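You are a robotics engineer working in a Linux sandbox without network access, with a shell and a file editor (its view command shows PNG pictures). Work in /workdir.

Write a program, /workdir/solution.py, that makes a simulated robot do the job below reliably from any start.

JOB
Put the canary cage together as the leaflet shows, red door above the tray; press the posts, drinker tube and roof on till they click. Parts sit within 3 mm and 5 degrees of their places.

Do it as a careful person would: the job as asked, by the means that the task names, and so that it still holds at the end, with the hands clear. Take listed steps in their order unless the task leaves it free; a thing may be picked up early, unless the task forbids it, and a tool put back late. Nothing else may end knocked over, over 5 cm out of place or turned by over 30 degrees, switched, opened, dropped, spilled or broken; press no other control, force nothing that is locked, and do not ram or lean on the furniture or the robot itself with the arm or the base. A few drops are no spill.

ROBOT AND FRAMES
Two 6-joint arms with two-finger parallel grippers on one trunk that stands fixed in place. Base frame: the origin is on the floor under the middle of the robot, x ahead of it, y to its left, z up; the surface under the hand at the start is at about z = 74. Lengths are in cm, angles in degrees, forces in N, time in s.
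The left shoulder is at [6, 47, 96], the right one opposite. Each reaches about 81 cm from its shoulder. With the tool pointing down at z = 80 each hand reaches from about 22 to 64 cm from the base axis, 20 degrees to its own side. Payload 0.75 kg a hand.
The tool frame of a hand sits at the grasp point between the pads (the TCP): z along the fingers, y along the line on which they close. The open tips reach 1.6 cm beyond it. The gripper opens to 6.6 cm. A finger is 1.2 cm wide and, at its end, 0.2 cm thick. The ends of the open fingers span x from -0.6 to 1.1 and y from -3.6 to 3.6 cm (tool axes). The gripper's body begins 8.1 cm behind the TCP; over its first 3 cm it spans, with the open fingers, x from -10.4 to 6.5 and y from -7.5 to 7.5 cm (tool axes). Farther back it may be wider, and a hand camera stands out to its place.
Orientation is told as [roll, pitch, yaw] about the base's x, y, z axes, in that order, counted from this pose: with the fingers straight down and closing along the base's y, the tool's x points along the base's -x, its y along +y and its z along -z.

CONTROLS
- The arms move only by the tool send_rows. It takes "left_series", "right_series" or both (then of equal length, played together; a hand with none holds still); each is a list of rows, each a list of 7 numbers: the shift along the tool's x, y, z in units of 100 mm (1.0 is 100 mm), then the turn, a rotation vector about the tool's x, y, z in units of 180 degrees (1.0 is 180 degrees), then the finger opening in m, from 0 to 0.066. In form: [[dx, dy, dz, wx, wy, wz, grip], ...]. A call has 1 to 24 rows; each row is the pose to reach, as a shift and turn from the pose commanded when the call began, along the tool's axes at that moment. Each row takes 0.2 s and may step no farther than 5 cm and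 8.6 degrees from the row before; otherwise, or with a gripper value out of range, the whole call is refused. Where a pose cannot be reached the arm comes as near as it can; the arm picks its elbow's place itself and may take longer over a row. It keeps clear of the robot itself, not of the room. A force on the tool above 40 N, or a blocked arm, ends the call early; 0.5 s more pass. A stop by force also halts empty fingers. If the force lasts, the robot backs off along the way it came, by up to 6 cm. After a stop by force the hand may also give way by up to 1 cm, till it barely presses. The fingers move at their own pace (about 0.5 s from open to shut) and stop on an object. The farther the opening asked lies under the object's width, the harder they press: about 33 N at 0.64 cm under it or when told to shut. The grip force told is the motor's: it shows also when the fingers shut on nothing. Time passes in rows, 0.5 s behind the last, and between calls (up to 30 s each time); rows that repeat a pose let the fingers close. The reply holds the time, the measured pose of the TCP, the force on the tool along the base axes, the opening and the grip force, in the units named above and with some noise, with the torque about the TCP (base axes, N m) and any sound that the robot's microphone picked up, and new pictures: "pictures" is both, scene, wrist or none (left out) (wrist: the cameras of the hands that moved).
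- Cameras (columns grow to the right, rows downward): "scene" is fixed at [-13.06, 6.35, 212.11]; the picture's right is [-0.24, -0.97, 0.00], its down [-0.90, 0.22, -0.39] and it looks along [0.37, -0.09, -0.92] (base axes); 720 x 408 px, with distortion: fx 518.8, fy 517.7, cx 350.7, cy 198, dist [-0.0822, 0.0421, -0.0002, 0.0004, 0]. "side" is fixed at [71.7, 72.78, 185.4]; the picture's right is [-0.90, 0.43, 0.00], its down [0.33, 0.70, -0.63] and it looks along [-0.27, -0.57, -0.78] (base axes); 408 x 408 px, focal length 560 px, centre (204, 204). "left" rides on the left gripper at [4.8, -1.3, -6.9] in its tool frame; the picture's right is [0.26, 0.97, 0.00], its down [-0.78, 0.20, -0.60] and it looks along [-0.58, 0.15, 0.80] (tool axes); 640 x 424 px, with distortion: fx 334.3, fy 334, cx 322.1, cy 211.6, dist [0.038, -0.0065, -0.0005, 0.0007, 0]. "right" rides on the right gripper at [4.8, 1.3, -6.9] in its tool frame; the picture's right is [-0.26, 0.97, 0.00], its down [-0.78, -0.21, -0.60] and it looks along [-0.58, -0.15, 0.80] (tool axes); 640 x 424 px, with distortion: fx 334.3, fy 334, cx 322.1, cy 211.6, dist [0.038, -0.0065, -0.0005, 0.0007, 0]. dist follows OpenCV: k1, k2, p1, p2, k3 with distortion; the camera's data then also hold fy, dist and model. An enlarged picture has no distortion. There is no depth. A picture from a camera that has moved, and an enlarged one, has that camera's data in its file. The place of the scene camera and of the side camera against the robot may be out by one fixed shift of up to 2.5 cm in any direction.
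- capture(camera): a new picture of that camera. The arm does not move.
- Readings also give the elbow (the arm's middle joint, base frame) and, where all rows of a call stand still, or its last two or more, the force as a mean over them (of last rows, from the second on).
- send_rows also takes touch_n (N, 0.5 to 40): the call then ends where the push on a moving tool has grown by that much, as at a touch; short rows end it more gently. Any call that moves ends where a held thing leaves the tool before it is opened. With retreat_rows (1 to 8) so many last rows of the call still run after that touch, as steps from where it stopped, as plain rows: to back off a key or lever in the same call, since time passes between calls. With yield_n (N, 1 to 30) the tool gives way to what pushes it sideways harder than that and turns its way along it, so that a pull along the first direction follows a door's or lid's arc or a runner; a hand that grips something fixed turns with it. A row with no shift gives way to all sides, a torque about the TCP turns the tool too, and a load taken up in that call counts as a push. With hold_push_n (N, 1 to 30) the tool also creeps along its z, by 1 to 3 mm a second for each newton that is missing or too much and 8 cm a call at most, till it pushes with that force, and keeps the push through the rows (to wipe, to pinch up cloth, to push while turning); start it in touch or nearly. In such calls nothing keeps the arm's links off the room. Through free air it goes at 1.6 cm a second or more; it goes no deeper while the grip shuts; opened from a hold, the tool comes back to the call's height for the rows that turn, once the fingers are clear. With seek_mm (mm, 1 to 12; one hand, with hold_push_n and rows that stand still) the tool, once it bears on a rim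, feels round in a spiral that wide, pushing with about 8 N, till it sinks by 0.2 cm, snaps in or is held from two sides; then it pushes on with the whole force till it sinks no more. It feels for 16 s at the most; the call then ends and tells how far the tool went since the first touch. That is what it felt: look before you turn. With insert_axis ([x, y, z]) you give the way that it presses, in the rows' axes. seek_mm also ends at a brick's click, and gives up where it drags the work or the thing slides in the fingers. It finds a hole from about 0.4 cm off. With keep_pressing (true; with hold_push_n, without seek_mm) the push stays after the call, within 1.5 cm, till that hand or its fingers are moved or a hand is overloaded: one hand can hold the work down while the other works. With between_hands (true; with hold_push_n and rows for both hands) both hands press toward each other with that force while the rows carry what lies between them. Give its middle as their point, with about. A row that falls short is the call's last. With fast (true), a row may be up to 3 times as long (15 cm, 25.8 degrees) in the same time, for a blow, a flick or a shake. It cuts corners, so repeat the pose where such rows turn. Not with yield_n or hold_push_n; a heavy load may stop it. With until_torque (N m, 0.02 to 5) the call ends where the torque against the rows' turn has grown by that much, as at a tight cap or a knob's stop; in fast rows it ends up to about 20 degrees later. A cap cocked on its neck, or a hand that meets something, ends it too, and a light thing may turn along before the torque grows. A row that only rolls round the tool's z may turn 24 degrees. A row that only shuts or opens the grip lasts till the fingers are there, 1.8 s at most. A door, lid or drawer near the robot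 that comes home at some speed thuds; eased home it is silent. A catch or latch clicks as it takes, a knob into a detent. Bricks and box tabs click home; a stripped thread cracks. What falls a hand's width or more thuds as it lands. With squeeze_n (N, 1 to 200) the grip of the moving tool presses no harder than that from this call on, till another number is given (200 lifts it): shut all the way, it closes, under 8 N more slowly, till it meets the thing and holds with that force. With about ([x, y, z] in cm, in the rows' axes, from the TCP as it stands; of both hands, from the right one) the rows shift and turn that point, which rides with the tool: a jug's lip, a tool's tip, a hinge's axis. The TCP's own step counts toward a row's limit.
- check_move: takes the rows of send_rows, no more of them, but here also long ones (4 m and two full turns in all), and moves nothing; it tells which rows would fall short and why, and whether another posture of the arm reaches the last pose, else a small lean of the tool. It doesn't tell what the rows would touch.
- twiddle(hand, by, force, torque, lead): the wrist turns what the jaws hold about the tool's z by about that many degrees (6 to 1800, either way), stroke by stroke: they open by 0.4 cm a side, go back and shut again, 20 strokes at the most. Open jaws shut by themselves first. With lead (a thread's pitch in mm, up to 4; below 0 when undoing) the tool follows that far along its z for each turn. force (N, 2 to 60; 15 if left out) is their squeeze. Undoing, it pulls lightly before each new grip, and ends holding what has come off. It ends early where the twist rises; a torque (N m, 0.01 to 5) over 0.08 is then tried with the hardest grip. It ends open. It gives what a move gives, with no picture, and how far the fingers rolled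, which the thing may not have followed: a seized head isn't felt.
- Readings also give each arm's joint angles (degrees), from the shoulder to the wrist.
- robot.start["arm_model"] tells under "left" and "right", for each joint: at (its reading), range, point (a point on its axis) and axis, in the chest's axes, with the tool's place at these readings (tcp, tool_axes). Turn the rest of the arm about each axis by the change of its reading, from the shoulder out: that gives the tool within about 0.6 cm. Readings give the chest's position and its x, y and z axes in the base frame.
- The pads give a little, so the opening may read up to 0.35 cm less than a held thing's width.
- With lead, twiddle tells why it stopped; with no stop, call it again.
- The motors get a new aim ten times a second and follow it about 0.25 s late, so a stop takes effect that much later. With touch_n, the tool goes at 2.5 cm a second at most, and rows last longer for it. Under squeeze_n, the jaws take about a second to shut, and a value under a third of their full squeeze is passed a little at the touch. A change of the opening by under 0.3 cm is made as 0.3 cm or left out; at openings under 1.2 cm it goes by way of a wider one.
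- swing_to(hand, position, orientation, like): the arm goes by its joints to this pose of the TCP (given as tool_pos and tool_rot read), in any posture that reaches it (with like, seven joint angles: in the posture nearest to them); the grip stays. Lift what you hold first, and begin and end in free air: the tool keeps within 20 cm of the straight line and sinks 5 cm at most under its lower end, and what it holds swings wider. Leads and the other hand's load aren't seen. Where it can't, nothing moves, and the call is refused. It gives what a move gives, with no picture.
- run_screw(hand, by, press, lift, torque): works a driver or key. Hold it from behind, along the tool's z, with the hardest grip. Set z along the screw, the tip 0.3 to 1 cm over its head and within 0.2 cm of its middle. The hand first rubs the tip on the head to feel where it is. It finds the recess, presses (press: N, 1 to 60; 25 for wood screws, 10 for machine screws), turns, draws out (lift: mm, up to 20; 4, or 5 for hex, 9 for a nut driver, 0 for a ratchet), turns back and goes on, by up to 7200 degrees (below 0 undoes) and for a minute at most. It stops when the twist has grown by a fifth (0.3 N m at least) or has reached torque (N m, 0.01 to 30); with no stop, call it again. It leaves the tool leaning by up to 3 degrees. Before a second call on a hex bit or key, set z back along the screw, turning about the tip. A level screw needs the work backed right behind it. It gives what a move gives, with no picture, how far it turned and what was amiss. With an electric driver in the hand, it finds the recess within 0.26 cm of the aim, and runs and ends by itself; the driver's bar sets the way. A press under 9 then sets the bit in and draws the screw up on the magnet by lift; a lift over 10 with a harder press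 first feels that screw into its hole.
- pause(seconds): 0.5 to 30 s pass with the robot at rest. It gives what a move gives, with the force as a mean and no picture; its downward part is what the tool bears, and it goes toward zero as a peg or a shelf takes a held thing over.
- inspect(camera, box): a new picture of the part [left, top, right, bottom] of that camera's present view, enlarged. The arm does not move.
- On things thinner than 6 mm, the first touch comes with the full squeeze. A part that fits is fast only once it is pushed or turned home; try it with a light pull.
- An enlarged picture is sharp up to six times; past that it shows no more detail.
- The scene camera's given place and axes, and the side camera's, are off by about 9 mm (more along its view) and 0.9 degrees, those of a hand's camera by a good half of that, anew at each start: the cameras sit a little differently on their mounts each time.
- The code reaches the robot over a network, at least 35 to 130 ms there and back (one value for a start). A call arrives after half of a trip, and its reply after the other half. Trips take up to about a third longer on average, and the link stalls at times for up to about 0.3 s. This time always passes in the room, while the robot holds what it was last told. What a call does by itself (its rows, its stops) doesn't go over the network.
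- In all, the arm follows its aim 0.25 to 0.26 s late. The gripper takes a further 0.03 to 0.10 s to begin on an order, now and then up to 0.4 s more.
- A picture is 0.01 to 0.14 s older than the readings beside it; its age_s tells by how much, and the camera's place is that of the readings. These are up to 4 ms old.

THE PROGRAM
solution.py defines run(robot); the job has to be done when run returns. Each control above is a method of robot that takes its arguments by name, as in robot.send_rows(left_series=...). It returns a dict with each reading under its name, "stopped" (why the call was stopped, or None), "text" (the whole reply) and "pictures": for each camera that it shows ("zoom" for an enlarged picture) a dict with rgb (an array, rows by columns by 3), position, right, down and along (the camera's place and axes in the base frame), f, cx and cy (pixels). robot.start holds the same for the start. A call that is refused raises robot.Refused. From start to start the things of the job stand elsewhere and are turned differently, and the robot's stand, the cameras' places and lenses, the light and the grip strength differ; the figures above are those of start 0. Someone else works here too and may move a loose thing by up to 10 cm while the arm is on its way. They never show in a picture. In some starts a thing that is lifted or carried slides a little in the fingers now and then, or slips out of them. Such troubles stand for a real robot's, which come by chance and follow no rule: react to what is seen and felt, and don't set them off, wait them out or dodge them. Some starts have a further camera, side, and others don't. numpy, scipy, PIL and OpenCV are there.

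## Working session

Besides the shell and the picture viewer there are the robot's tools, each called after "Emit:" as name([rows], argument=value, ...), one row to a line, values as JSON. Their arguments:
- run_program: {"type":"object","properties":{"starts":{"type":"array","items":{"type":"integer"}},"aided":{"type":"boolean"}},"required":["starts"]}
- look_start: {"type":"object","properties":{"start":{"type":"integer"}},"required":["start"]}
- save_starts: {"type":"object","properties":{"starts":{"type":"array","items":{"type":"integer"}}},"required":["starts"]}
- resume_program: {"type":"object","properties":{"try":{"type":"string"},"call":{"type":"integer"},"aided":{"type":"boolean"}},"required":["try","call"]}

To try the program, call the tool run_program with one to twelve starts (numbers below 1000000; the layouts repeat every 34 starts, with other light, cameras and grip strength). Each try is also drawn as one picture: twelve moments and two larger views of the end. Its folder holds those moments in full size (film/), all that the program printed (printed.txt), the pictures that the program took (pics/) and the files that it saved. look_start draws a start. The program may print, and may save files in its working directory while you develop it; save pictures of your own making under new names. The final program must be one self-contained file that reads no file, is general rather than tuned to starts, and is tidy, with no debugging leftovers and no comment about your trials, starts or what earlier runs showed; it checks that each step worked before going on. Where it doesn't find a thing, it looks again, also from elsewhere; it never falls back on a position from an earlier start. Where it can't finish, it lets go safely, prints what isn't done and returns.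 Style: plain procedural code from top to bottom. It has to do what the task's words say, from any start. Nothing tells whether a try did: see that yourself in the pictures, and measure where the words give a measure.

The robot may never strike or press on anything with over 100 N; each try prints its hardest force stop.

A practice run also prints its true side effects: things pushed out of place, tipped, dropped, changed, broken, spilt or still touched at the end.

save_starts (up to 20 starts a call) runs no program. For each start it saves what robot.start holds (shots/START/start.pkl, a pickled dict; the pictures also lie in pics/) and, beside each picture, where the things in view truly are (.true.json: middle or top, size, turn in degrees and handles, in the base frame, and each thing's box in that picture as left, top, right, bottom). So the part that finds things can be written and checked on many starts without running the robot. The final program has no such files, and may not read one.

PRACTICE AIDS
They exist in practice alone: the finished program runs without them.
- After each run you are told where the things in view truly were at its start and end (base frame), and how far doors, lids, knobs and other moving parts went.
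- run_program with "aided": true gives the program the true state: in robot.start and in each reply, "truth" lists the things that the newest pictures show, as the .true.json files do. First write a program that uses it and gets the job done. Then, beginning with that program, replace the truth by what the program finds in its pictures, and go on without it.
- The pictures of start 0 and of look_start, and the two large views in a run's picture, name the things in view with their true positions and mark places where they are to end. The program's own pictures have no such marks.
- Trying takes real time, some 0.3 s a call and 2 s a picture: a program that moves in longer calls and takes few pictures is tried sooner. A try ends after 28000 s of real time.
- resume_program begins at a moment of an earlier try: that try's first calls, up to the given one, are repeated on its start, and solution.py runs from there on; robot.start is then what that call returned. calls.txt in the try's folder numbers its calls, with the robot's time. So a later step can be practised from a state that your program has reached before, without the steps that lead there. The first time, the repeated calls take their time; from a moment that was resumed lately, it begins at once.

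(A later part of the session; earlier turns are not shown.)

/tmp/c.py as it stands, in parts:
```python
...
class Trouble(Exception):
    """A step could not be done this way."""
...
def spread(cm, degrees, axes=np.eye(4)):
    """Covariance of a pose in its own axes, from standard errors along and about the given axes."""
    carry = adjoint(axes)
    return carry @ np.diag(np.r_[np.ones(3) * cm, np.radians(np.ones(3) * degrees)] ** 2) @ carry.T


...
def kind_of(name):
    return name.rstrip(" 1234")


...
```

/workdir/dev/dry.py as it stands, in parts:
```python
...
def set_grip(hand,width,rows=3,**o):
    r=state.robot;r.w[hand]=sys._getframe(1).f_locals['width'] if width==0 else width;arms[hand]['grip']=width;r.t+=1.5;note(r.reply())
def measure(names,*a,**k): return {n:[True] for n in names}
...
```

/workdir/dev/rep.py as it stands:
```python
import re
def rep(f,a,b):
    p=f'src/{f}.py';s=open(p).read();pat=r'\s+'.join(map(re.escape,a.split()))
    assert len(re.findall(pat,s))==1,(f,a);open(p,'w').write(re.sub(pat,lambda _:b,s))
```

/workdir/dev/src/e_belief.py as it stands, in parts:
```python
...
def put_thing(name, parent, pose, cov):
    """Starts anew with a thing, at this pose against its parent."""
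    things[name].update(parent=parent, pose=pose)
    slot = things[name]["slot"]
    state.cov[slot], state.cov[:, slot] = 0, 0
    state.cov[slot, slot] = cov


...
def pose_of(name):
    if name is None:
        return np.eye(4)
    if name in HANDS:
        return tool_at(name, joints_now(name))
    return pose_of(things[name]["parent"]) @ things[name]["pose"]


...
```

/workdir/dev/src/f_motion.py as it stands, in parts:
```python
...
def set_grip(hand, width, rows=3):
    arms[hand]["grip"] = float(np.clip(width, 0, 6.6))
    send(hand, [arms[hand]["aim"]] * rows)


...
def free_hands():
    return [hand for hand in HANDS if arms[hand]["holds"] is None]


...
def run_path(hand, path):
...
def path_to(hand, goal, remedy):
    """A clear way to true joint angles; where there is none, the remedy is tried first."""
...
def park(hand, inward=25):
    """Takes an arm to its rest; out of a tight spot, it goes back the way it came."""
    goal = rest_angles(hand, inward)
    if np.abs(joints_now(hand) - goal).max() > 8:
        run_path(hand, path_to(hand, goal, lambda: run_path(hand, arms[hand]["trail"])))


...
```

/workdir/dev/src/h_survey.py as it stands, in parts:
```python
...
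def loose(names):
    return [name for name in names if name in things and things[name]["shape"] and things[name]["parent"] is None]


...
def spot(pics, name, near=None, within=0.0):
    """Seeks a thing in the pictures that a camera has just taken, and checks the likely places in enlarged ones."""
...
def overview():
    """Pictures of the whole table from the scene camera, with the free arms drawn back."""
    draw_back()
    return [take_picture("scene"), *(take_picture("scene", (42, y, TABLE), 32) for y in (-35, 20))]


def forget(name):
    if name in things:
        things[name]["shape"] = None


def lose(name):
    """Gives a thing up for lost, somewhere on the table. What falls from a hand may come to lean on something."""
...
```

```bash
cd /workdir/runs; for s in 314 303 308 320; do echo == $s; grep -E "take|FORCED|spot|errors|plan|grip|RACK|trouble|Error|File" 047_start$s/out2.txt | cut -c1-230 | head -44; done
```

```text
== 314
  94.7 take end panel 1 left
 107.7 grip left end panel 1 width 0.28 of 0.40 off [ 0.05  0.01  0.02 -0.1  -0.02 -0.12]
 112.8 FORCED DROP [39.91 36.97 76.  ]
 145.5 spot panel [0.06, 0.15, 0.05, 0.27] [30.34 23.32 75.71] [-0.13  0.84  0.53]
 154.8 spot scene end panel 1 [0.66]
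 154.8 errors end  -0.5,0.3,0.0/1 end  -0.4,0.4,0.0/0 [31.91 39.01 74.2 ] [ 0. -1. -0.] [([32.4, 38.7, 74.2], 90), ([45.5, 16.4, 81.5], 2)]
 154.8 plan end panel 1 {'cost': np.float64(31.888745097257004), 'hand': 'left', 'hold': 12.8, 'stop': array([29.2, 13.3, 96. ]), 'new hold': 1.2}
 174.8 grip left end panel 1 width 3.52 of 3.60 off [ 0.11  0.05 -0.27 -0.02  0.17 -0.26]
 176.0 plan end panel 1 {'cost': np.float64(19.049742574743775), 'hand': 'left', 'hold': 0.0, 'stop': array([29.2, 13.3, 96. ]), 'new hold': 1.2}
 196.4 grip right end panel 1 width 0.28 of 0.40 off [ 0.08 -0.16  0.02  0.33 -0.12  0.1 ]
 199.0 plan end panel 1 {'cost': np.float64(2.863186494440182), 'hand': 'right', 'hold': 0.0, 'stop': array([29.2, 13.3, 96. ]), 'new hold': 0.9}
 215.9 grip left end panel 1 width 0.32 of 0.40 off [-0.03 -0.11  0.02  0.05 -0.15 -0.14]
 218.5 plan end panel 1 {'cost': np.float64(0.0), 'hand': 'left', 'hold': 0.0, 'route': np.int64(1)}
 236.8 IN RACK
== 303
  98.3 take end panel 1 left
 111.1 grip left end panel 1 width 0.26 of 0.40 off [ 0.   -0.02 -0.04 -0.17 -0.02  0.02]
 115.8 FORCED DROP [41.84 42.61 76.  ]
 156.5 spot panel [0.22, 0.16, 0.12, 0.07, 0.21] [36.64 23.61 74.41] [-0.31 -0.9  -0.3 ]
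 164.7 spot scene end panel 1 [0.56]
 164.7 errors end  -0.5,-0.1,-0.0/-0 end  -0.5,-0.0,0.1/0 [34.3  45.53 74.2 ] [-0.  1. -0.] [([34.8, 45.6, 74.2], 90), ([49.1, 16.8, 81.5], 2)]
 164.7 plan end panel 1 {'cost': np.float64(31.83048244236148), 'hand': 'left', 'hold': 12.6, 'stop': array([29.2, 13.3, 96. ]), 'new hold': 1.2}
 184.0 grip left end panel 1 width 3.50 of 3.60 off [ 0.02  0.02 -0.31 -0.17  0.09 -0.2 ]
 185.2 plan end panel 1 {'cost': np.float64(19.170615704279204), 'hand': 'left', 'hold': 0.0, 'stop': array([29.2, 13.3, 96. ]), 'new hold': 1.2}
 204.7 grip right end panel 1 width 0.30 of 0.40 off [-0.13 -0.    0.02 -0.24 -0.    0.2 ]
 207.2 plan end panel 1 {'cost': np.float64(2.9200270381438997), 'hand': 'right', 'hold': 0.0, 'stop': array([29.2, 13.3, 96. ]), 'new hold': 0.9}
 229.6 grip left end panel 1 width 0.33 of 0.40 off [ 0.03 -0.08  0.   -0.17 -0.13  0.11]
 232.1 plan end panel 1 {'cost': np.float64(0.0), 'hand': 'left', 'hold': 0.0, 'route': np.int64(1)}
 253.5 IN RACK
== 308
  92.1 take end panel 1 left
 105.4 grip left end panel 1 width 0.28 of 0.40 off [ 0.04  0.03  0.02  0.08  0.24 -0.19]
 110.8 FORCED DROP [41.99 42.37 76.  ]
 144.5 spot panel [0.18, 0.23, 0.22, 0.38, 0.2] [44.53 21.55 74.76] [0.75 0.13 0.65]
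 154.4 errors end  11.8,-21.7,0.7/-29 end  0.0,-0.1,0.0/-0 [45.4  21.47 74.89] [0.73 0.3  0.62] [([33.6, 43.2, 74.2], 90), ([56.7, 14.1, 81.5], 2)]
 154.4 plan end panel 1 {'cost': np.float64(0.06), 'hand': 'left', 'hold': 0.1, 'route': np.int64(0)}
 178.6 grip left end panel 1 width 0.00 of 0.40 off [-0.04 -0.02  0.12  0.05  0.16  0.3 ]
 181.3 plan end panel 1 {'cost': np.float64(0.06), 'hand': 'left', 'hold': 0.1, 'route': np.int64(0)}
 189.8 grip left end panel 1 width 0.00 of 0.40 off [-0.04  0.05  0.05  0.12 -0.15  0.01]
 192.7 plan end panel 1 {'cost': np.float64(0.06), 'hand': 'left', 'hold': 0.1, 'route': np.int64(0)}
 207.4 grip left end panel 1 width 0.00 of 0.40 off [-0.13 -0.03  0.01 -0.15 -0.22 -0.13]
 210.2 plan end panel 1 {'cost': np.float64(0.51), 'hand': 'left', 'hold': 0.5, 'route': np.int64(0)}
 225.3 grip left end panel 1 width 0.00 of 0.40 off [ 0.15  0.01 -0.02 -0.25  0.    0.14]
 228.2 plan end panel 1 {'cost': np.float64(0.4130663866441331), 'hand': 'left', 'hold': 0.4, 'route': np.int64(0)}
 243.8 grip left end panel 1 width 0.00 of 0.40 off [ 0.12  0.04  0.04 -0.12 -0.18  0.04]
 246.7 plan end panel 1 {'cost': np.float64(0.51), 'hand': 'left', 'hold': 0.5, 'route': np.int64(0)}
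 262.2 grip left end panel 1 width 0.00 of 0.40 off [ 0.12  0.04 -0.08  0.05  0.3  -0.13]
 265.1 plan end panel 1 {'cost': np.float64(0.51), 'hand': 'left', 'hold': 0.5, 'route': np.int64(0)}
 276.4 grip left end panel 1 width 0.00 of 0.40 off [-0.03 -0.1   0.04  0.36 -0.31  0.05]
 278.9 plan end panel 1 {'cost': np.float64(0.37640529059129507), 'hand': 'left', 'hold': 0.4, 'route': np.int64(0)}
 288.5 grip left end panel 1 width 0.00 of 0.40 off [ 0.09 -0.01 -0.08 -0.08 -0.09 -0.22]
 291.4 plan end panel 1 {'cost': np.float64(0.51), 'hand': 'left', 'hold': 0.5, 'route': np.int64(0)}
 301.5 grip left end panel 1 width 0.00 of 0.40 off [-0.05 -0.01 -0.13  0.   -0.02 -0.16]
 304.4 trouble the end panel could not be taken up
 314.1 errors end  12.9,-21.4,0.3/-33 end  0.1,-0.2,0.0/-0 [46.51 21.84 74.53] [0.76 0.32 0.57] [([33.6, 43.2, 74.2], 90), ([56.7, 14.1, 81.5], 2)]
 314.1 plan end panel 1 {'cost': np.float64(0.06), 'hand': 'left', 'hold': 0.1, 'route': np.int64(0)}
 333.1 grip left end panel 1 width 0.00 of 0.40 off [-0.01 -0.04 -0.07 -0.04  0.1   0.05]
 336.0 plan end panel 1 {'cost': np.float64(0.51), 'hand': 'left', 'hold': 0.5, 'route': np.int64(0)}
 345.9 grip left end panel 1 width 0.00 of 0.40 off [0.09 0.01 0.03 0.03 0.18 0.18]
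 348.8 plan end panel 1 {'cost': np.float64(0.51), 'hand': 'left', 'hold': 0.5, 'route': np.int64(0)}
 358.8 grip left end panel 1 width 0.00 of 0.40 off [-0.06  0.01 -0.03 -0.08  0.12 -0.24]
 361.7 plan end panel 1 {'cost': np.float64(0.51), 'hand': 'left', 'hold': 0.5, 'route': np.int64(0)}
 371.3 grip left end panel 1 width 0.00 of 0.40 off [ 0.02 -0.09 -0.01  0.04  0.    0.48]
 374.2 plan end panel 1 {'cost': np.float64(0.51), 'hand': 'left', 'hold': 0.5, 'route': np.int64(0)}
 381.2 grip left end panel 1 width 0.00 of 0.40 off [-0.04  0.02  0.03 -0.24 -0.23 -0.02]
 383.9 plan end panel 1 {'cost': np.float64(0.51), 'hand': 'left', 'hold': 0.5, 'route': np.int64(0)}
 394.6 grip left end panel 1 width 0.00 of 0.40 off [-0.    0.09  0.04  0.1   0.25 -0.04]
 397.3 plan end panel 1 {'cost': np.float64(0.4044788022784908), 'hand': 'left', 'hold': 0.4, 'route': np.int64(0)}
 407.7 grip left end panel 1 width 0.00 of 0.40 off [ 0.04 -0.13 -0.09  0.1   0.07  0.24]
 410.6 plan end panel 1 {'cost': np.float64(0.06), 'hand': 'left', 'hold': 0.1, 'route': np.int64(0)}
 426.3 grip left end panel 1 width 0.00 of 0.40 off [-0.07  0.03  0.03 -0.11 -0.13  0.11]
 429.2 plan end panel 1 {'cost': np.float64(0.07170082349507494), 'hand': 'left', 'hold': 0.1, 'route': np.int64(0)}
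 438.9 spot left end panel 1 [0.14]
 475.8 spot panel [0.24, 0.21, 0.33, 0.24, 0.14] [40.47 21.07 73.36] [-0.25 -0.97 -0.01]
== 320
  84.3 take end panel 1 left
  97.8 grip left end panel 1 width 0.29 of 0.40 off [-0.14  0.01 -0.03  0.03 -0.07  0.09]
  File "solution.py", line 19, in run
    go_to(hand,shift(z=5)@pose@back);slide(hand,pose@back);log('FORCED DROP',pose[:3,3])
  File "/workdir/dev/src/j_hands.py", line 20, in go_to
```

```bash
cd /workdir/dev; grep -h "spot panel" ../runs/*/out*.txt | cut -c1-120 | head -30; tail -22 ../runs/047_start308/out2.txt | cut -c1-150 | grep -v settle; grep -E "spot|grip" ../runs/047_start308/out2.txt | tail -7 | cut -c1-150
python - <<'E'
from rep import rep
rep('h_survey','''for rack in (rack for rack in RACKED if name in RACKED[rack]): slack''','''for rack in (rack for rack in RACKED if name in RACKED[rack]):
        last = pose_of(name)
        slack''')
rep('h_survey','''return True lose(name) return False''','''return True
        put_thing(name, None, last, spread(3, 20))
        forget(name)
    return False''')
E
sed -i "s/sys._getframe(1).f_locals\['width'\] if width==0/sys._getframe(1).f_locals.get('width',0) if width==0/" dry.py
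grep -n "def put_thing" -A14 src/e_belief.py; grep -n "def add_thing" -A14 src/e_belief.py;  grep -n "def pose_of" -A8 src/e_belief.py
```

```text
 156.5 spot panel [0.22, 0.16, 0.12, 0.07, 0.21] [36.64 23.61 74.41] [-0.31 -0.9  -0.3 ]
 144.5 spot panel [0.18, 0.23, 0.22, 0.38, 0.2] [44.53 21.55 74.76] [0.75 0.13 0.65]
 475.8 spot panel [0.24, 0.21, 0.33, 0.24, 0.14] [40.47 21.07 73.36] [-0.25 -0.97 -0.01]
 145.5 spot panel [0.06, 0.15, 0.05, 0.27] [30.34 23.32 75.71] [-0.13  0.84  0.53]
 559.0 grip left end panel 1 width 0.32 of 0.40 off [ 0.03  0.04 -0.03  0.01  0.02  0.2 ]
 561.7   sight left camera end panel 1: share 0.73 d2 1.0 [ 0.09 -0.11 -0.05 -0.62 -0.6   0.13]
 561.7 plan end panel 1 {'cost': np.float64(0.0), 'hand': 'left', 'hold': 0.0, 'route': np.int64(1)}
 561.7 == checkpoint held end panel 1 cpu 119
 574.3   wider panel rack: share 0.42 -> 0.44 d2 4
 574.3   sight left camera panel rack: share 0.42 d2 3.8 [-0.39  0.13 -0.4  -0.22  0.39  0.65]
 574.3   sight left camera end panel 1: share 0.81 d2 0.6 [-0.07  0.09 -0.1   0.29  0.08  0.03]
 574.3   sight scene camera panel rack: share 0.51 d2 1.1 [ 0.01  0.12 -0.1  -0.02  0.   -0.05]
 574.3   sight scene camera end panel 1: share 0.56 d2 10.6 [-0.32  0.13  0.48  0.96  0.52 -0.03]
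 574.3   sight right camera panel rack: share 0.77 d2 7.0 [ 0.64  0.85  0.11  0.59 -0.36 -0.48]
 574.3   sight right camera end panel 1: share 0.71 d2 4.2 [-0.05 -0.09 -0.11  0.27 -0.05 -0.18]
 574.3 measure end panel 1 doubt 0.084 {'end panel 1': [True, True], 'panel rack': [True, True]}
 576.9   lead [0.  0.  2.7] miss [ 0.2  -0.09 -0.04] force [0.6 0.1 1.9] width 0.32 ERR [ 0.02 -0.36 -0.04] tilt 2
 581.9   lead [0. 0. 0.] miss [-0.07  0.08  0.17] force [-5.4 -0.8  2.5] width 0.32 ERR [-0.04 -0.32 -0.03] tilt 3
 584.6   sight left camera end panel 1: share 0.64 d2 0.7 [ 0.1  -0.16 -0.18 -0.86  0.02  0.71]
 584.6 IN RACK
 426.3 grip left end panel 1 width 0.00 of 0.40 off [-0.07  0.03  0.03 -0.11 -0.13  0.11]
 438.9 spot left end panel 1 [0.14]
 475.8 spot panel [0.24, 0.21, 0.33, 0.24, 0.14] [40.47 21.07 73.36] [-0.25 -0.97 -0.01]
 485.5 spot scene end panel 1 [0.67]
 511.5 grip left end panel 1 width 3.52 of 3.60 off [-0.03  0.06 -0.21 -0.27  0.    0.15]
 530.6 grip right end panel 1 width 0.32 of 0.40 off [-0.07  0.09 -0.02  0.09 -0.13 -0.3 ]
 559.0 grip left end panel 1 width 0.32 of 0.40 off [ 0.03  0.04 -0.03  0.01  0.02  0.2 ]
22:def put_thing(name, parent, pose, cov):
23-    """Starts anew with a thing, at this pose against its parent."""
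24-    things[name].update(parent=parent, pose=pose)
25-    slot = things[name]["slot"]
26-    state.cov[slot], state.cov[:, slot] = 0, 0
27-    state.cov[slot, slot] = cov
28-
29-
30-def loosen(name, cm, degrees, axes=np.eye(4)):
31-    slot = things[name]["slot"]
32-    state.cov[slot, slot] += spread(cm, degrees, axes)
33-
34-
35-def pose_of(name):
36-    if name is None:
17:def add_thing(name, shape, parent, pose, cov):
18-    things[name] = {"shape": shape, "votes": 0, "slot": things[name]["slot"] if name in things else new_slot(cov)}
19-    put_thing(name, parent, pose, cov)
20-
21-
22-def put_thing(name, parent, pose, cov):
23-    """Starts anew with a thing, at this pose against its parent."""
24-    things[name].update(parent=parent, pose=pose)
25-    slot = things[name]["slot"]
26-    state.cov[slot], state.cov[:, slot] = 0, 0
27-    state.cov[slot, slot] = cov
28-
29-
30-def loosen(name, cm, degrees, axes=np.eye(4)):
31-    slot = things[name]["slot"]
35:def pose_of(name):
36-    if name is None:
37-        return np.eye(4)
38-    if name in HANDS:
39-        return tool_at(name, joints_now(name))
40-    return pose_of(things[name]["parent"]) @ things[name]["pose"]
41-
42-
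43-def family_of(name):
```

```bash
cd /workdir/dev; sed -n '/^def room_for/,$p' src/f_motion.py; cat t12.py
```

```text
def room_for(hand, without=(), alone=False):
    """Points on everything that is in an arm's way."""
    clouds = [apply(pose_of(name), thing["shape"]["cloud"]) for name, thing in things.items()
              if thing["shape"] and name not in without and (hand is None or holder_of(name) != hand)]
    clouds += [state.clutter, np.linspace((DECK_EDGE, -70, DECK), (DECK_EDGE, 70, DECK), 100)]
    if not alone:
        clouds += [apply(pose, shape["cloud"]) for shape, pose in arm_bodies(OTHER[hand])] + arms[OTHER[hand]]["needs"]
    points = np.asfortranarray(np.vstack(clouds))
    return {"points": points, "tree": cKDTree(points)}


def floor_gap(points):
    """How far points stay over the table, and over the robot's own deck."""
    over_deck = np.maximum(points[:, 0] - DECK_EDGE, points[:, 2] - DECK)
    return min(points[:, 2].min() - TABLE, over_deck.min())


def self_gap(hand, q, points):
    """How far points on a hand stay from its arm's mount. Postures like one that the robot declined count as close."""
    off_axis = norm(points[:, :2] - SHOULDER[hand][:2], axis=1)
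    gaps = [(np.abs(q - barred).max() - 8) / 3 for side, barred in state.barred if side == hand]
    return min([np.maximum(off_axis - MOUNT_RADIUS, points[:, 2] - MOUNT_TOP).min(), *gaps])


def clearance(hand, q, room, width=None, load=None, fingers=True):
    """The least gap (cm, up to 4) between the arm at true angles q, or its load of points, and the room."""
    bodies = arm_bodies(hand, q, width)
    least = min(4.0, self_gap(hand, q, apply(bodies[0][1], bodies[0][0]["cloud"])))
    for shape, pose in bodies:
        near = points_near(shape, pose, room["points"], 4)
        first = 0 if fingers or shape is not bodies[0][0] else len(shape["solids"]) - 1
        if len(near):
            least = min(least, outside(shape, near)[first:].min())
        least = min(least, floor_gap(apply(pose, shape["corners"][16 if first else 0:])))
    if load is not None:
        points = apply(bodies[0][1], load)
        least = min(least, floor_gap(points), room["tree"].query(points, distance_upper_bound=5)[0].min() - 0.4)
    return least


def load_of(hand):
    """Points, in the tool's axes, on all that a hand carries."""
    clouds = [apply(inv(pose_of(hand)) @ pose_of(name), thing["shape"]["cloud"]) for name, thing in things.items()
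              if thing["shape"] and holder_of(name) == hand]
    return np.vstack(clouds) if clouds else None


def sweep(hand, a, b):
    """How far (cm) the hand's farthest parts travel between two sets of joint angles, and how far it turns."""
    poses = [tool_at(hand, a + (b - a) * part) for part in np.linspace(0, 1, 7)]
    steps = np.array([gap(p, q) for p, q in zip(poses, poses[1:])]).max(0) * 6
    return steps[0], steps[1]


def leg_is_clear(hand, a, b, room, load, ends, margin):
    """Whether the arm keeps a margin from a to b; near the path's two ends it may be as close as it is there."""
    length, angle = sweep(hand, a, b)
    count = int((length + 0.25 * angle) / (0.8 + 0.7 * margin)) + 2
    for k in sorted(range(count + 1), key=lambda k: abs(k - count / 2)):
        q = a + (b - a) * k / count
        need = min([margin] + [room_there + 0.04 * margin * np.abs(q - end).max() for end, room_there in ends]) - 0.25
        if clearance(hand, q, room, load=load) < need:
            return False
    return True


def raised(q, lift):
    return np.clip(q + lift * np.array([0, -1, 0.25, 0, 0.75, 0]), LOWEST, HIGHEST)


def ways_out(hand, end, clear, trail=()):
    """Short paths from a posture into freer air: along a line, then lifting the arm, or back along a trail."""
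    tool = tool_at(hand, end)
    outs = [out for cm in (4, 9) for out in (tool @ shift(z=-cm), shift(z=cm) @ tool)] + [shift(3, 0, 3) @ tool]
    firsts = [[end]] + [[end, q] for q in (joints_for(hand, out) for out in outs) if q is not None and clear(end, q)]
    ways = list(enumerate(firsts))
    for k, way in enumerate(firsts[:1] + firsts[1:][-2:]):
        tops = [raised(way[-1], lift) for lift in (10, 22, 40)]
        tops += [raised(way[-1] + state.random.normal(size=6) * [15, 10, 15, 20, 20, 20], 20) for _ in range(3)]
        ways += [(2 + 2 * k + 1.5 * j, way + [q]) for j, q in enumerate(tops) if clear(way[-1], q)]
    legs = list(itertools.takewhile(lambda leg: clear(*leg), zip([end, *trail], trail)))
    return ways + [(2 + k, [end, *trail[:k + 1]]) for k in range(len(legs))]


def find_path(hand, goal, room):
    start, load = joints_now(hand), load_of(hand)
    ends = [(q, clearance(hand, q, room, load=load)) for q in (start, goal)]
    for margin in (2.5, 1.4, 0.7) if ends[1][1] > 0.1 else ():
        def clear(a, b):
            return leg_is_clear(hand, a, b, room, load, ends, margin)

        if clear(start, goal):
            return [goal]
        pairs = itertools.product(ways_out(hand, start, clear, arms[hand]["trail"]), ways_out(hand, goal, clear))
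        for (_, out), (_, back) in sorted(pairs, key=lambda pair: pair[0][0] + pair[1][0])[1:200]:
            if clear(out[-1], back[-1]):
                return out[1:] + back[::-1]
    return None


def run_path(hand, path):
    if arms[hand].get("adrift", True):
        take_aim(hand)
    rows, a = [], joints_now(hand)
    arms[hand]["trail"] = [*path[::-1], a]
    for b in path:
        length, angle = sweep(hand, a, b)
        count = int(max(length / 4.4, angle / 7.6)) + 1
        speeds = np.ones(count) if count < 3 else np.r_[0.5, np.ones(count - 1), 0.5]
        rows += [a + (b - a) * part for part in np.cumsum(speeds) / speeds.sum()]
        a = b
    if not follow(hand, rows):
        raise Trouble(f"the {hand} arm was stopped on its way")


def rest_angles(hand, inward=25):
    return np.array([-inward if hand == "left" else inward, -55, 125, 0, 95, 0.0])


def path_to(hand, goal, remedy):
    """A clear way to true joint angles; where there is none, the remedy is tried first."""
    path = find_path(hand, goal, room_for(hand))
    if path is None:
        remedy()
        path = find_path(hand, goal, room_for(hand))
    if path is None:
        raise Trouble(f"no clear way for the {hand} arm")
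    return path


def park(hand, inward=25):
    """Takes an arm to its rest; out of a tight spot, it goes back the way it came."""
    goal = rest_angles(hand, inward)
    if np.abs(joints_now(hand) - goal).max() > 8:
        run_path(hand, path_to(hand, goal, lambda: run_path(hand, arms[hand]["trail"])))


def travel(hand, goal):
    """Takes the arm to true joint angles by a clear way; the other arm makes room if it has to."""
    run_path(hand, path_to(hand, goal, lambda: arms[OTHER[hand]]["holds"] or park(OTHER[hand])))


def reserve(hand, poses):
    """Keeps the other arm out of the room that an arm and its load need at these poses of the tool."""
    other, load = OTHER[hand], load_of(hand)
    needs = [apply(pose, shape["cloud"]) for q in solve_joints(hand, np.array(poses)) if not np.isnan(q).any()
             for shape, pose in arm_bodies(hand, q)] + [apply(pose, load) for pose in poses if load is not None]
    if needs and other in free_hands() and clearance(other, joints_now(other), {"points": np.vstack(needs)}) < 2.5:
        park(other)
    arms[hand]["needs"] = needs
import dry,dv
from dv import *
dv.log=lambda *a:None
for x,y,yaw in ((33.3,1.8,-80),(33.0,1.8,-80),(32.7,1.6,-80),(33.6,1.8,-80),(33.3,1.8,-82),(33.3,1.8,-78),(33,-2,-100),(33,4,-80),(32.5,0,-90)):
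    restore('/tmp/s11.pkl');state.robot=dry.Fake();note(state.robot.reply());state.barred=[]
    things['base']['pose']=shift(x,y,74)@turn('z',yaw)
    for n,p,a in (('foot',(44.3,37.7),-20),('feeder 1',(47.5,-39.2),65),('feeder 2',(32.6,29.7),-124)): things[n]['pose']=shift(*p,74)@turn('z',a)
    for h in HANDS: park(h)
    ways=tray_pushes(pose_of('base'),.33);c,h,w=best_push('tray',ways)
    if h is None: print(x,y,yaw,'no push');continue
    arms[h]['grip']=0;q=joints_for(h,w[0]);room=room_for(h)
    r=[]
    for wd in (0,3.8,6.6):
        arms[h]['width']=wd;r.append((round(clearance(h,q,room),2),find_path(h,q,room) is not None))
    print(x,y,yaw,round(c,1),h,q.round(0),r)
```

```bash
cd /workdir/dev; python - <<'E'
from rep import rep
rep('l_seat','''set_grip(hand, 0, 1) go_to''','''arms[hand]["grip"] = 0.0
    go_to''')
rep('j_hands','''set_grip(hand, opening, 1) go_to''','''arms[hand]["grip"] = min(opening, 6.6)
    go_to''')
rep('f_motion','''"""Takes the arm to true joint angles by a clear way; the other arm makes room if it has to."""
    run_path(hand, path_to(hand, goal, lambda: arms[OTHER[hand]]["holds"] or park(OTHER[hand])))''',
'''"""Takes the arm to true joint angles by a clear way."""
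    def make_way():
        """The fingers take their next opening before the move, not during it, and the other arm draws back."""
        set_grip(hand, arms[hand]["grip"], 1)
        if OTHER[hand] in free_hands():
            park(OTHER[hand])

    run_path(hand, path_to(hand, goal, make_way))''')
rep('h_survey','''if max(finds)[0] < 0.36: return False''','''if max(finds)[0] < 0.42 and spot(overview(), name):
        return True
    if max(finds)[0] < 0.36:
        return False''')
rep('j_hands','''raise Trouble(f"the {kind_of(name)} could not be taken up")''','''if name in state.fallen and name in loose(things):
        forget(name)
    raise Trouble(f"the {kind_of(name)} could not be taken up")''')
E
diff -r src_bak_046 src; grep -n "def send" -A32 src/f_motion.py; grep -n '"grip"' src/*.py | cut -c1-150; python build.py; timeout 100 python dry.py 11 6
```

```text
diff -r src_bak_046/f_motion.py src/f_motion.py
276,277c276,283
<     """Takes the arm to true joint angles by a clear way; the other arm makes room if it has to."""
<     run_path(hand, path_to(hand, goal, lambda: arms[OTHER[hand]]["holds"] or park(OTHER[hand])))
---
>     """Takes the arm to true joint angles by a clear way."""
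>     def make_way():
>         """The fingers take their next opening before the move, not during it, and the other arm draws back."""
>         set_grip(hand, arms[hand]["grip"], 1)
>         if OTHER[hand] in free_hands():
>             park(OTHER[hand])
> 
>     run_path(hand, path_to(hand, goal, make_way))
diff -r src_bak_046/h_survey.py src/h_survey.py
35c35
<              "post": sides[:1], "feeder": [upright, *sides],
---
>              "post": sides[:1], "feeder": [upright, *sides], "end panel": [sides[0], turn("x", -90)],
224a225
>         last = pose_of(name)
232c233,234
<         lose(name)
---
>         put_thing(name, None, last, spread(3, 20))
>         forget(name)
302a305,306
>     if max(finds)[0] < 0.42 and spot(overview(), name):
>         return True
306a311,312
>     if apply(pose_of(name), shape["corners"])[:, 2].max() < TABLE + 1.1:
>         put_on_table(take_picture(hand, focus, 22), name, pose_of(name))
diff -r src_bak_046/i_plan.py src/i_plan.py
67a68
>         jambs = {"end panel": [(-3.7, 7.1, 3.6), (3.7, 7.1, 3.6)], "door panel": [(8.84, 6.35, 1.32)]}.get(kind, [])
72a74,75
>         yield from (pinches((x, 0, 0), 90, width, 0, 10, shift(z=z) @ turn("x", side), (1.57,))
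>                     for x, z, width in jambs for side in (-90, 90))
diff -r src_bak_046/j_hands.py src/j_hands.py
94c94
<     """Grips a part where it is. False if that has to be planned anew."""
---
>     """Grips a part where it is; for a flat panel, the tips go down to the table. False if a new plan is needed."""
100a101,102
>     if name in PANELS and (pose_of(name) @ grasp)[2, 3] < TABLE + 2:
>         slide(hand, shift(z=-0.45) @ pose_of(name) @ grasp, 0.2, free=False)
164a167,168
>     if name in state.fallen and name in loose(things):
>         forget(name)
31:def send(hand, poses):
32-    """Sends the tool's aim through these poses. False if the arm was stopped or fell short."""
33-    arm, poses, done = arms[hand], list(poses), True
34-    while poses:
35-        back, aims, rows, last = inv(arm["aim"]), [], [], np.zeros(6)
36-        while poses and len(rows) < 24:
37-            row = untwist(back @ poses[0])
38-            over = max(norm(row[:3] - last[:3]) / 4.9, np.degrees(norm(row[3:] - last[3:])) / 8.4)
39-            if rows and (norm(row[3:]) > 2.6 or over > 1 and norm(row[3:]) > 1):
40-                break
41-            if over > 1:
42-                poses.insert(0, blend(arm["aim"], poses[0], 0.5))
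43-                continue
44-            arm["aim"], last = poses.pop(0), row
45-            aims.append(arm["aim"])
46-            rows.append([*(row[:3] / 10).tolist(), *(row[3:] / np.pi).tolist(), arm["grip"] / 100])
47-        reply = note(state.robot.send_rows(**{hand + "_series": rows}))
48-        if reply["stopped"] or "out of reach" in reply["text"]:
49-            log(hand, "stopped:", reply["text"].split("\n")[-2:])
50-            short = [aims[int(row) - 1] for row in re.findall(r"\(row (\d+):", reply["text"])]
51-            state.barred += [(hand, solve_joints(hand, aim) + arm["offset"]) for aim in short]
52-            arm.update(aim=tool_at(hand, arm["read"]), adrift=True)
53-            if arm["holds"]:
54-                note(state.robot.pause(seconds=1))
55-            done, poses = False, []
56-        for side in filter(has_lost, HANDS):
57-            raise Trouble(f"the {kind_of(arms[side]['holds'])} has slipped out of the fingers")
58-    return done
59-
60-
61-def take_aim(hand):
62-    """In free air, gives the arm an aim that is known, at about the place where it stands."""
63-    arm = arms[hand]
src/e_belief.py:118:                      "aim": None, "grip": 6.6, "holds": None, "needs": [], "trail": []}
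src/f_motion.py:46:            rows.append([*(row[:3] / 10).tolist(), *(row[3:] / np.pi).tolist(), arm["grip"] / 100])
src/f_motion.py:122:    arms[hand]["grip"] = float(np.clip(width, 0, 6.6))
src/f_motion.py:279:        set_grip(hand, arms[hand]["grip"], 1)
src/j_hands.py:46:    arms[hand]["grip"] = min(opening, 6.6)
src/j_hands.py:72:    log("grip", hand, name, "width %.2f of %.2f" % (arms[hand]["width"], width), "off", off * [1, 1, 1, 57, 57, 57])
src/l_seat.py:127:    arms[hand]["grip"] = 0.0
unused top: set()
3007 lines, longest 120
11 cpu 38 t 223 grips 9 []
```

```bash
cd /workdir/dev; cp ../solution.py built_048.py; python -c "
import ast;ast.parse(open('/workdir/solution.py').read());print('ok')"; grep -nE "log\(|checkpoint|open\(|import " ../solution.py
```

```text
ok
8:import itertools
9:import re
10:from contextlib import suppress
11:from functools import lru_cache
12:from types import SimpleNamespace
14:import cv2
15:import numpy as np
16:from numpy.linalg import inv, norm
17:from scipy.spatial import ConvexHull, cKDTree
18:from scipy.spatial.transform import Rotation
436:    logs = np.log(rgb + 6)
1340:                gain = np.log(now / max(after, 0.8 * tolerance))
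```

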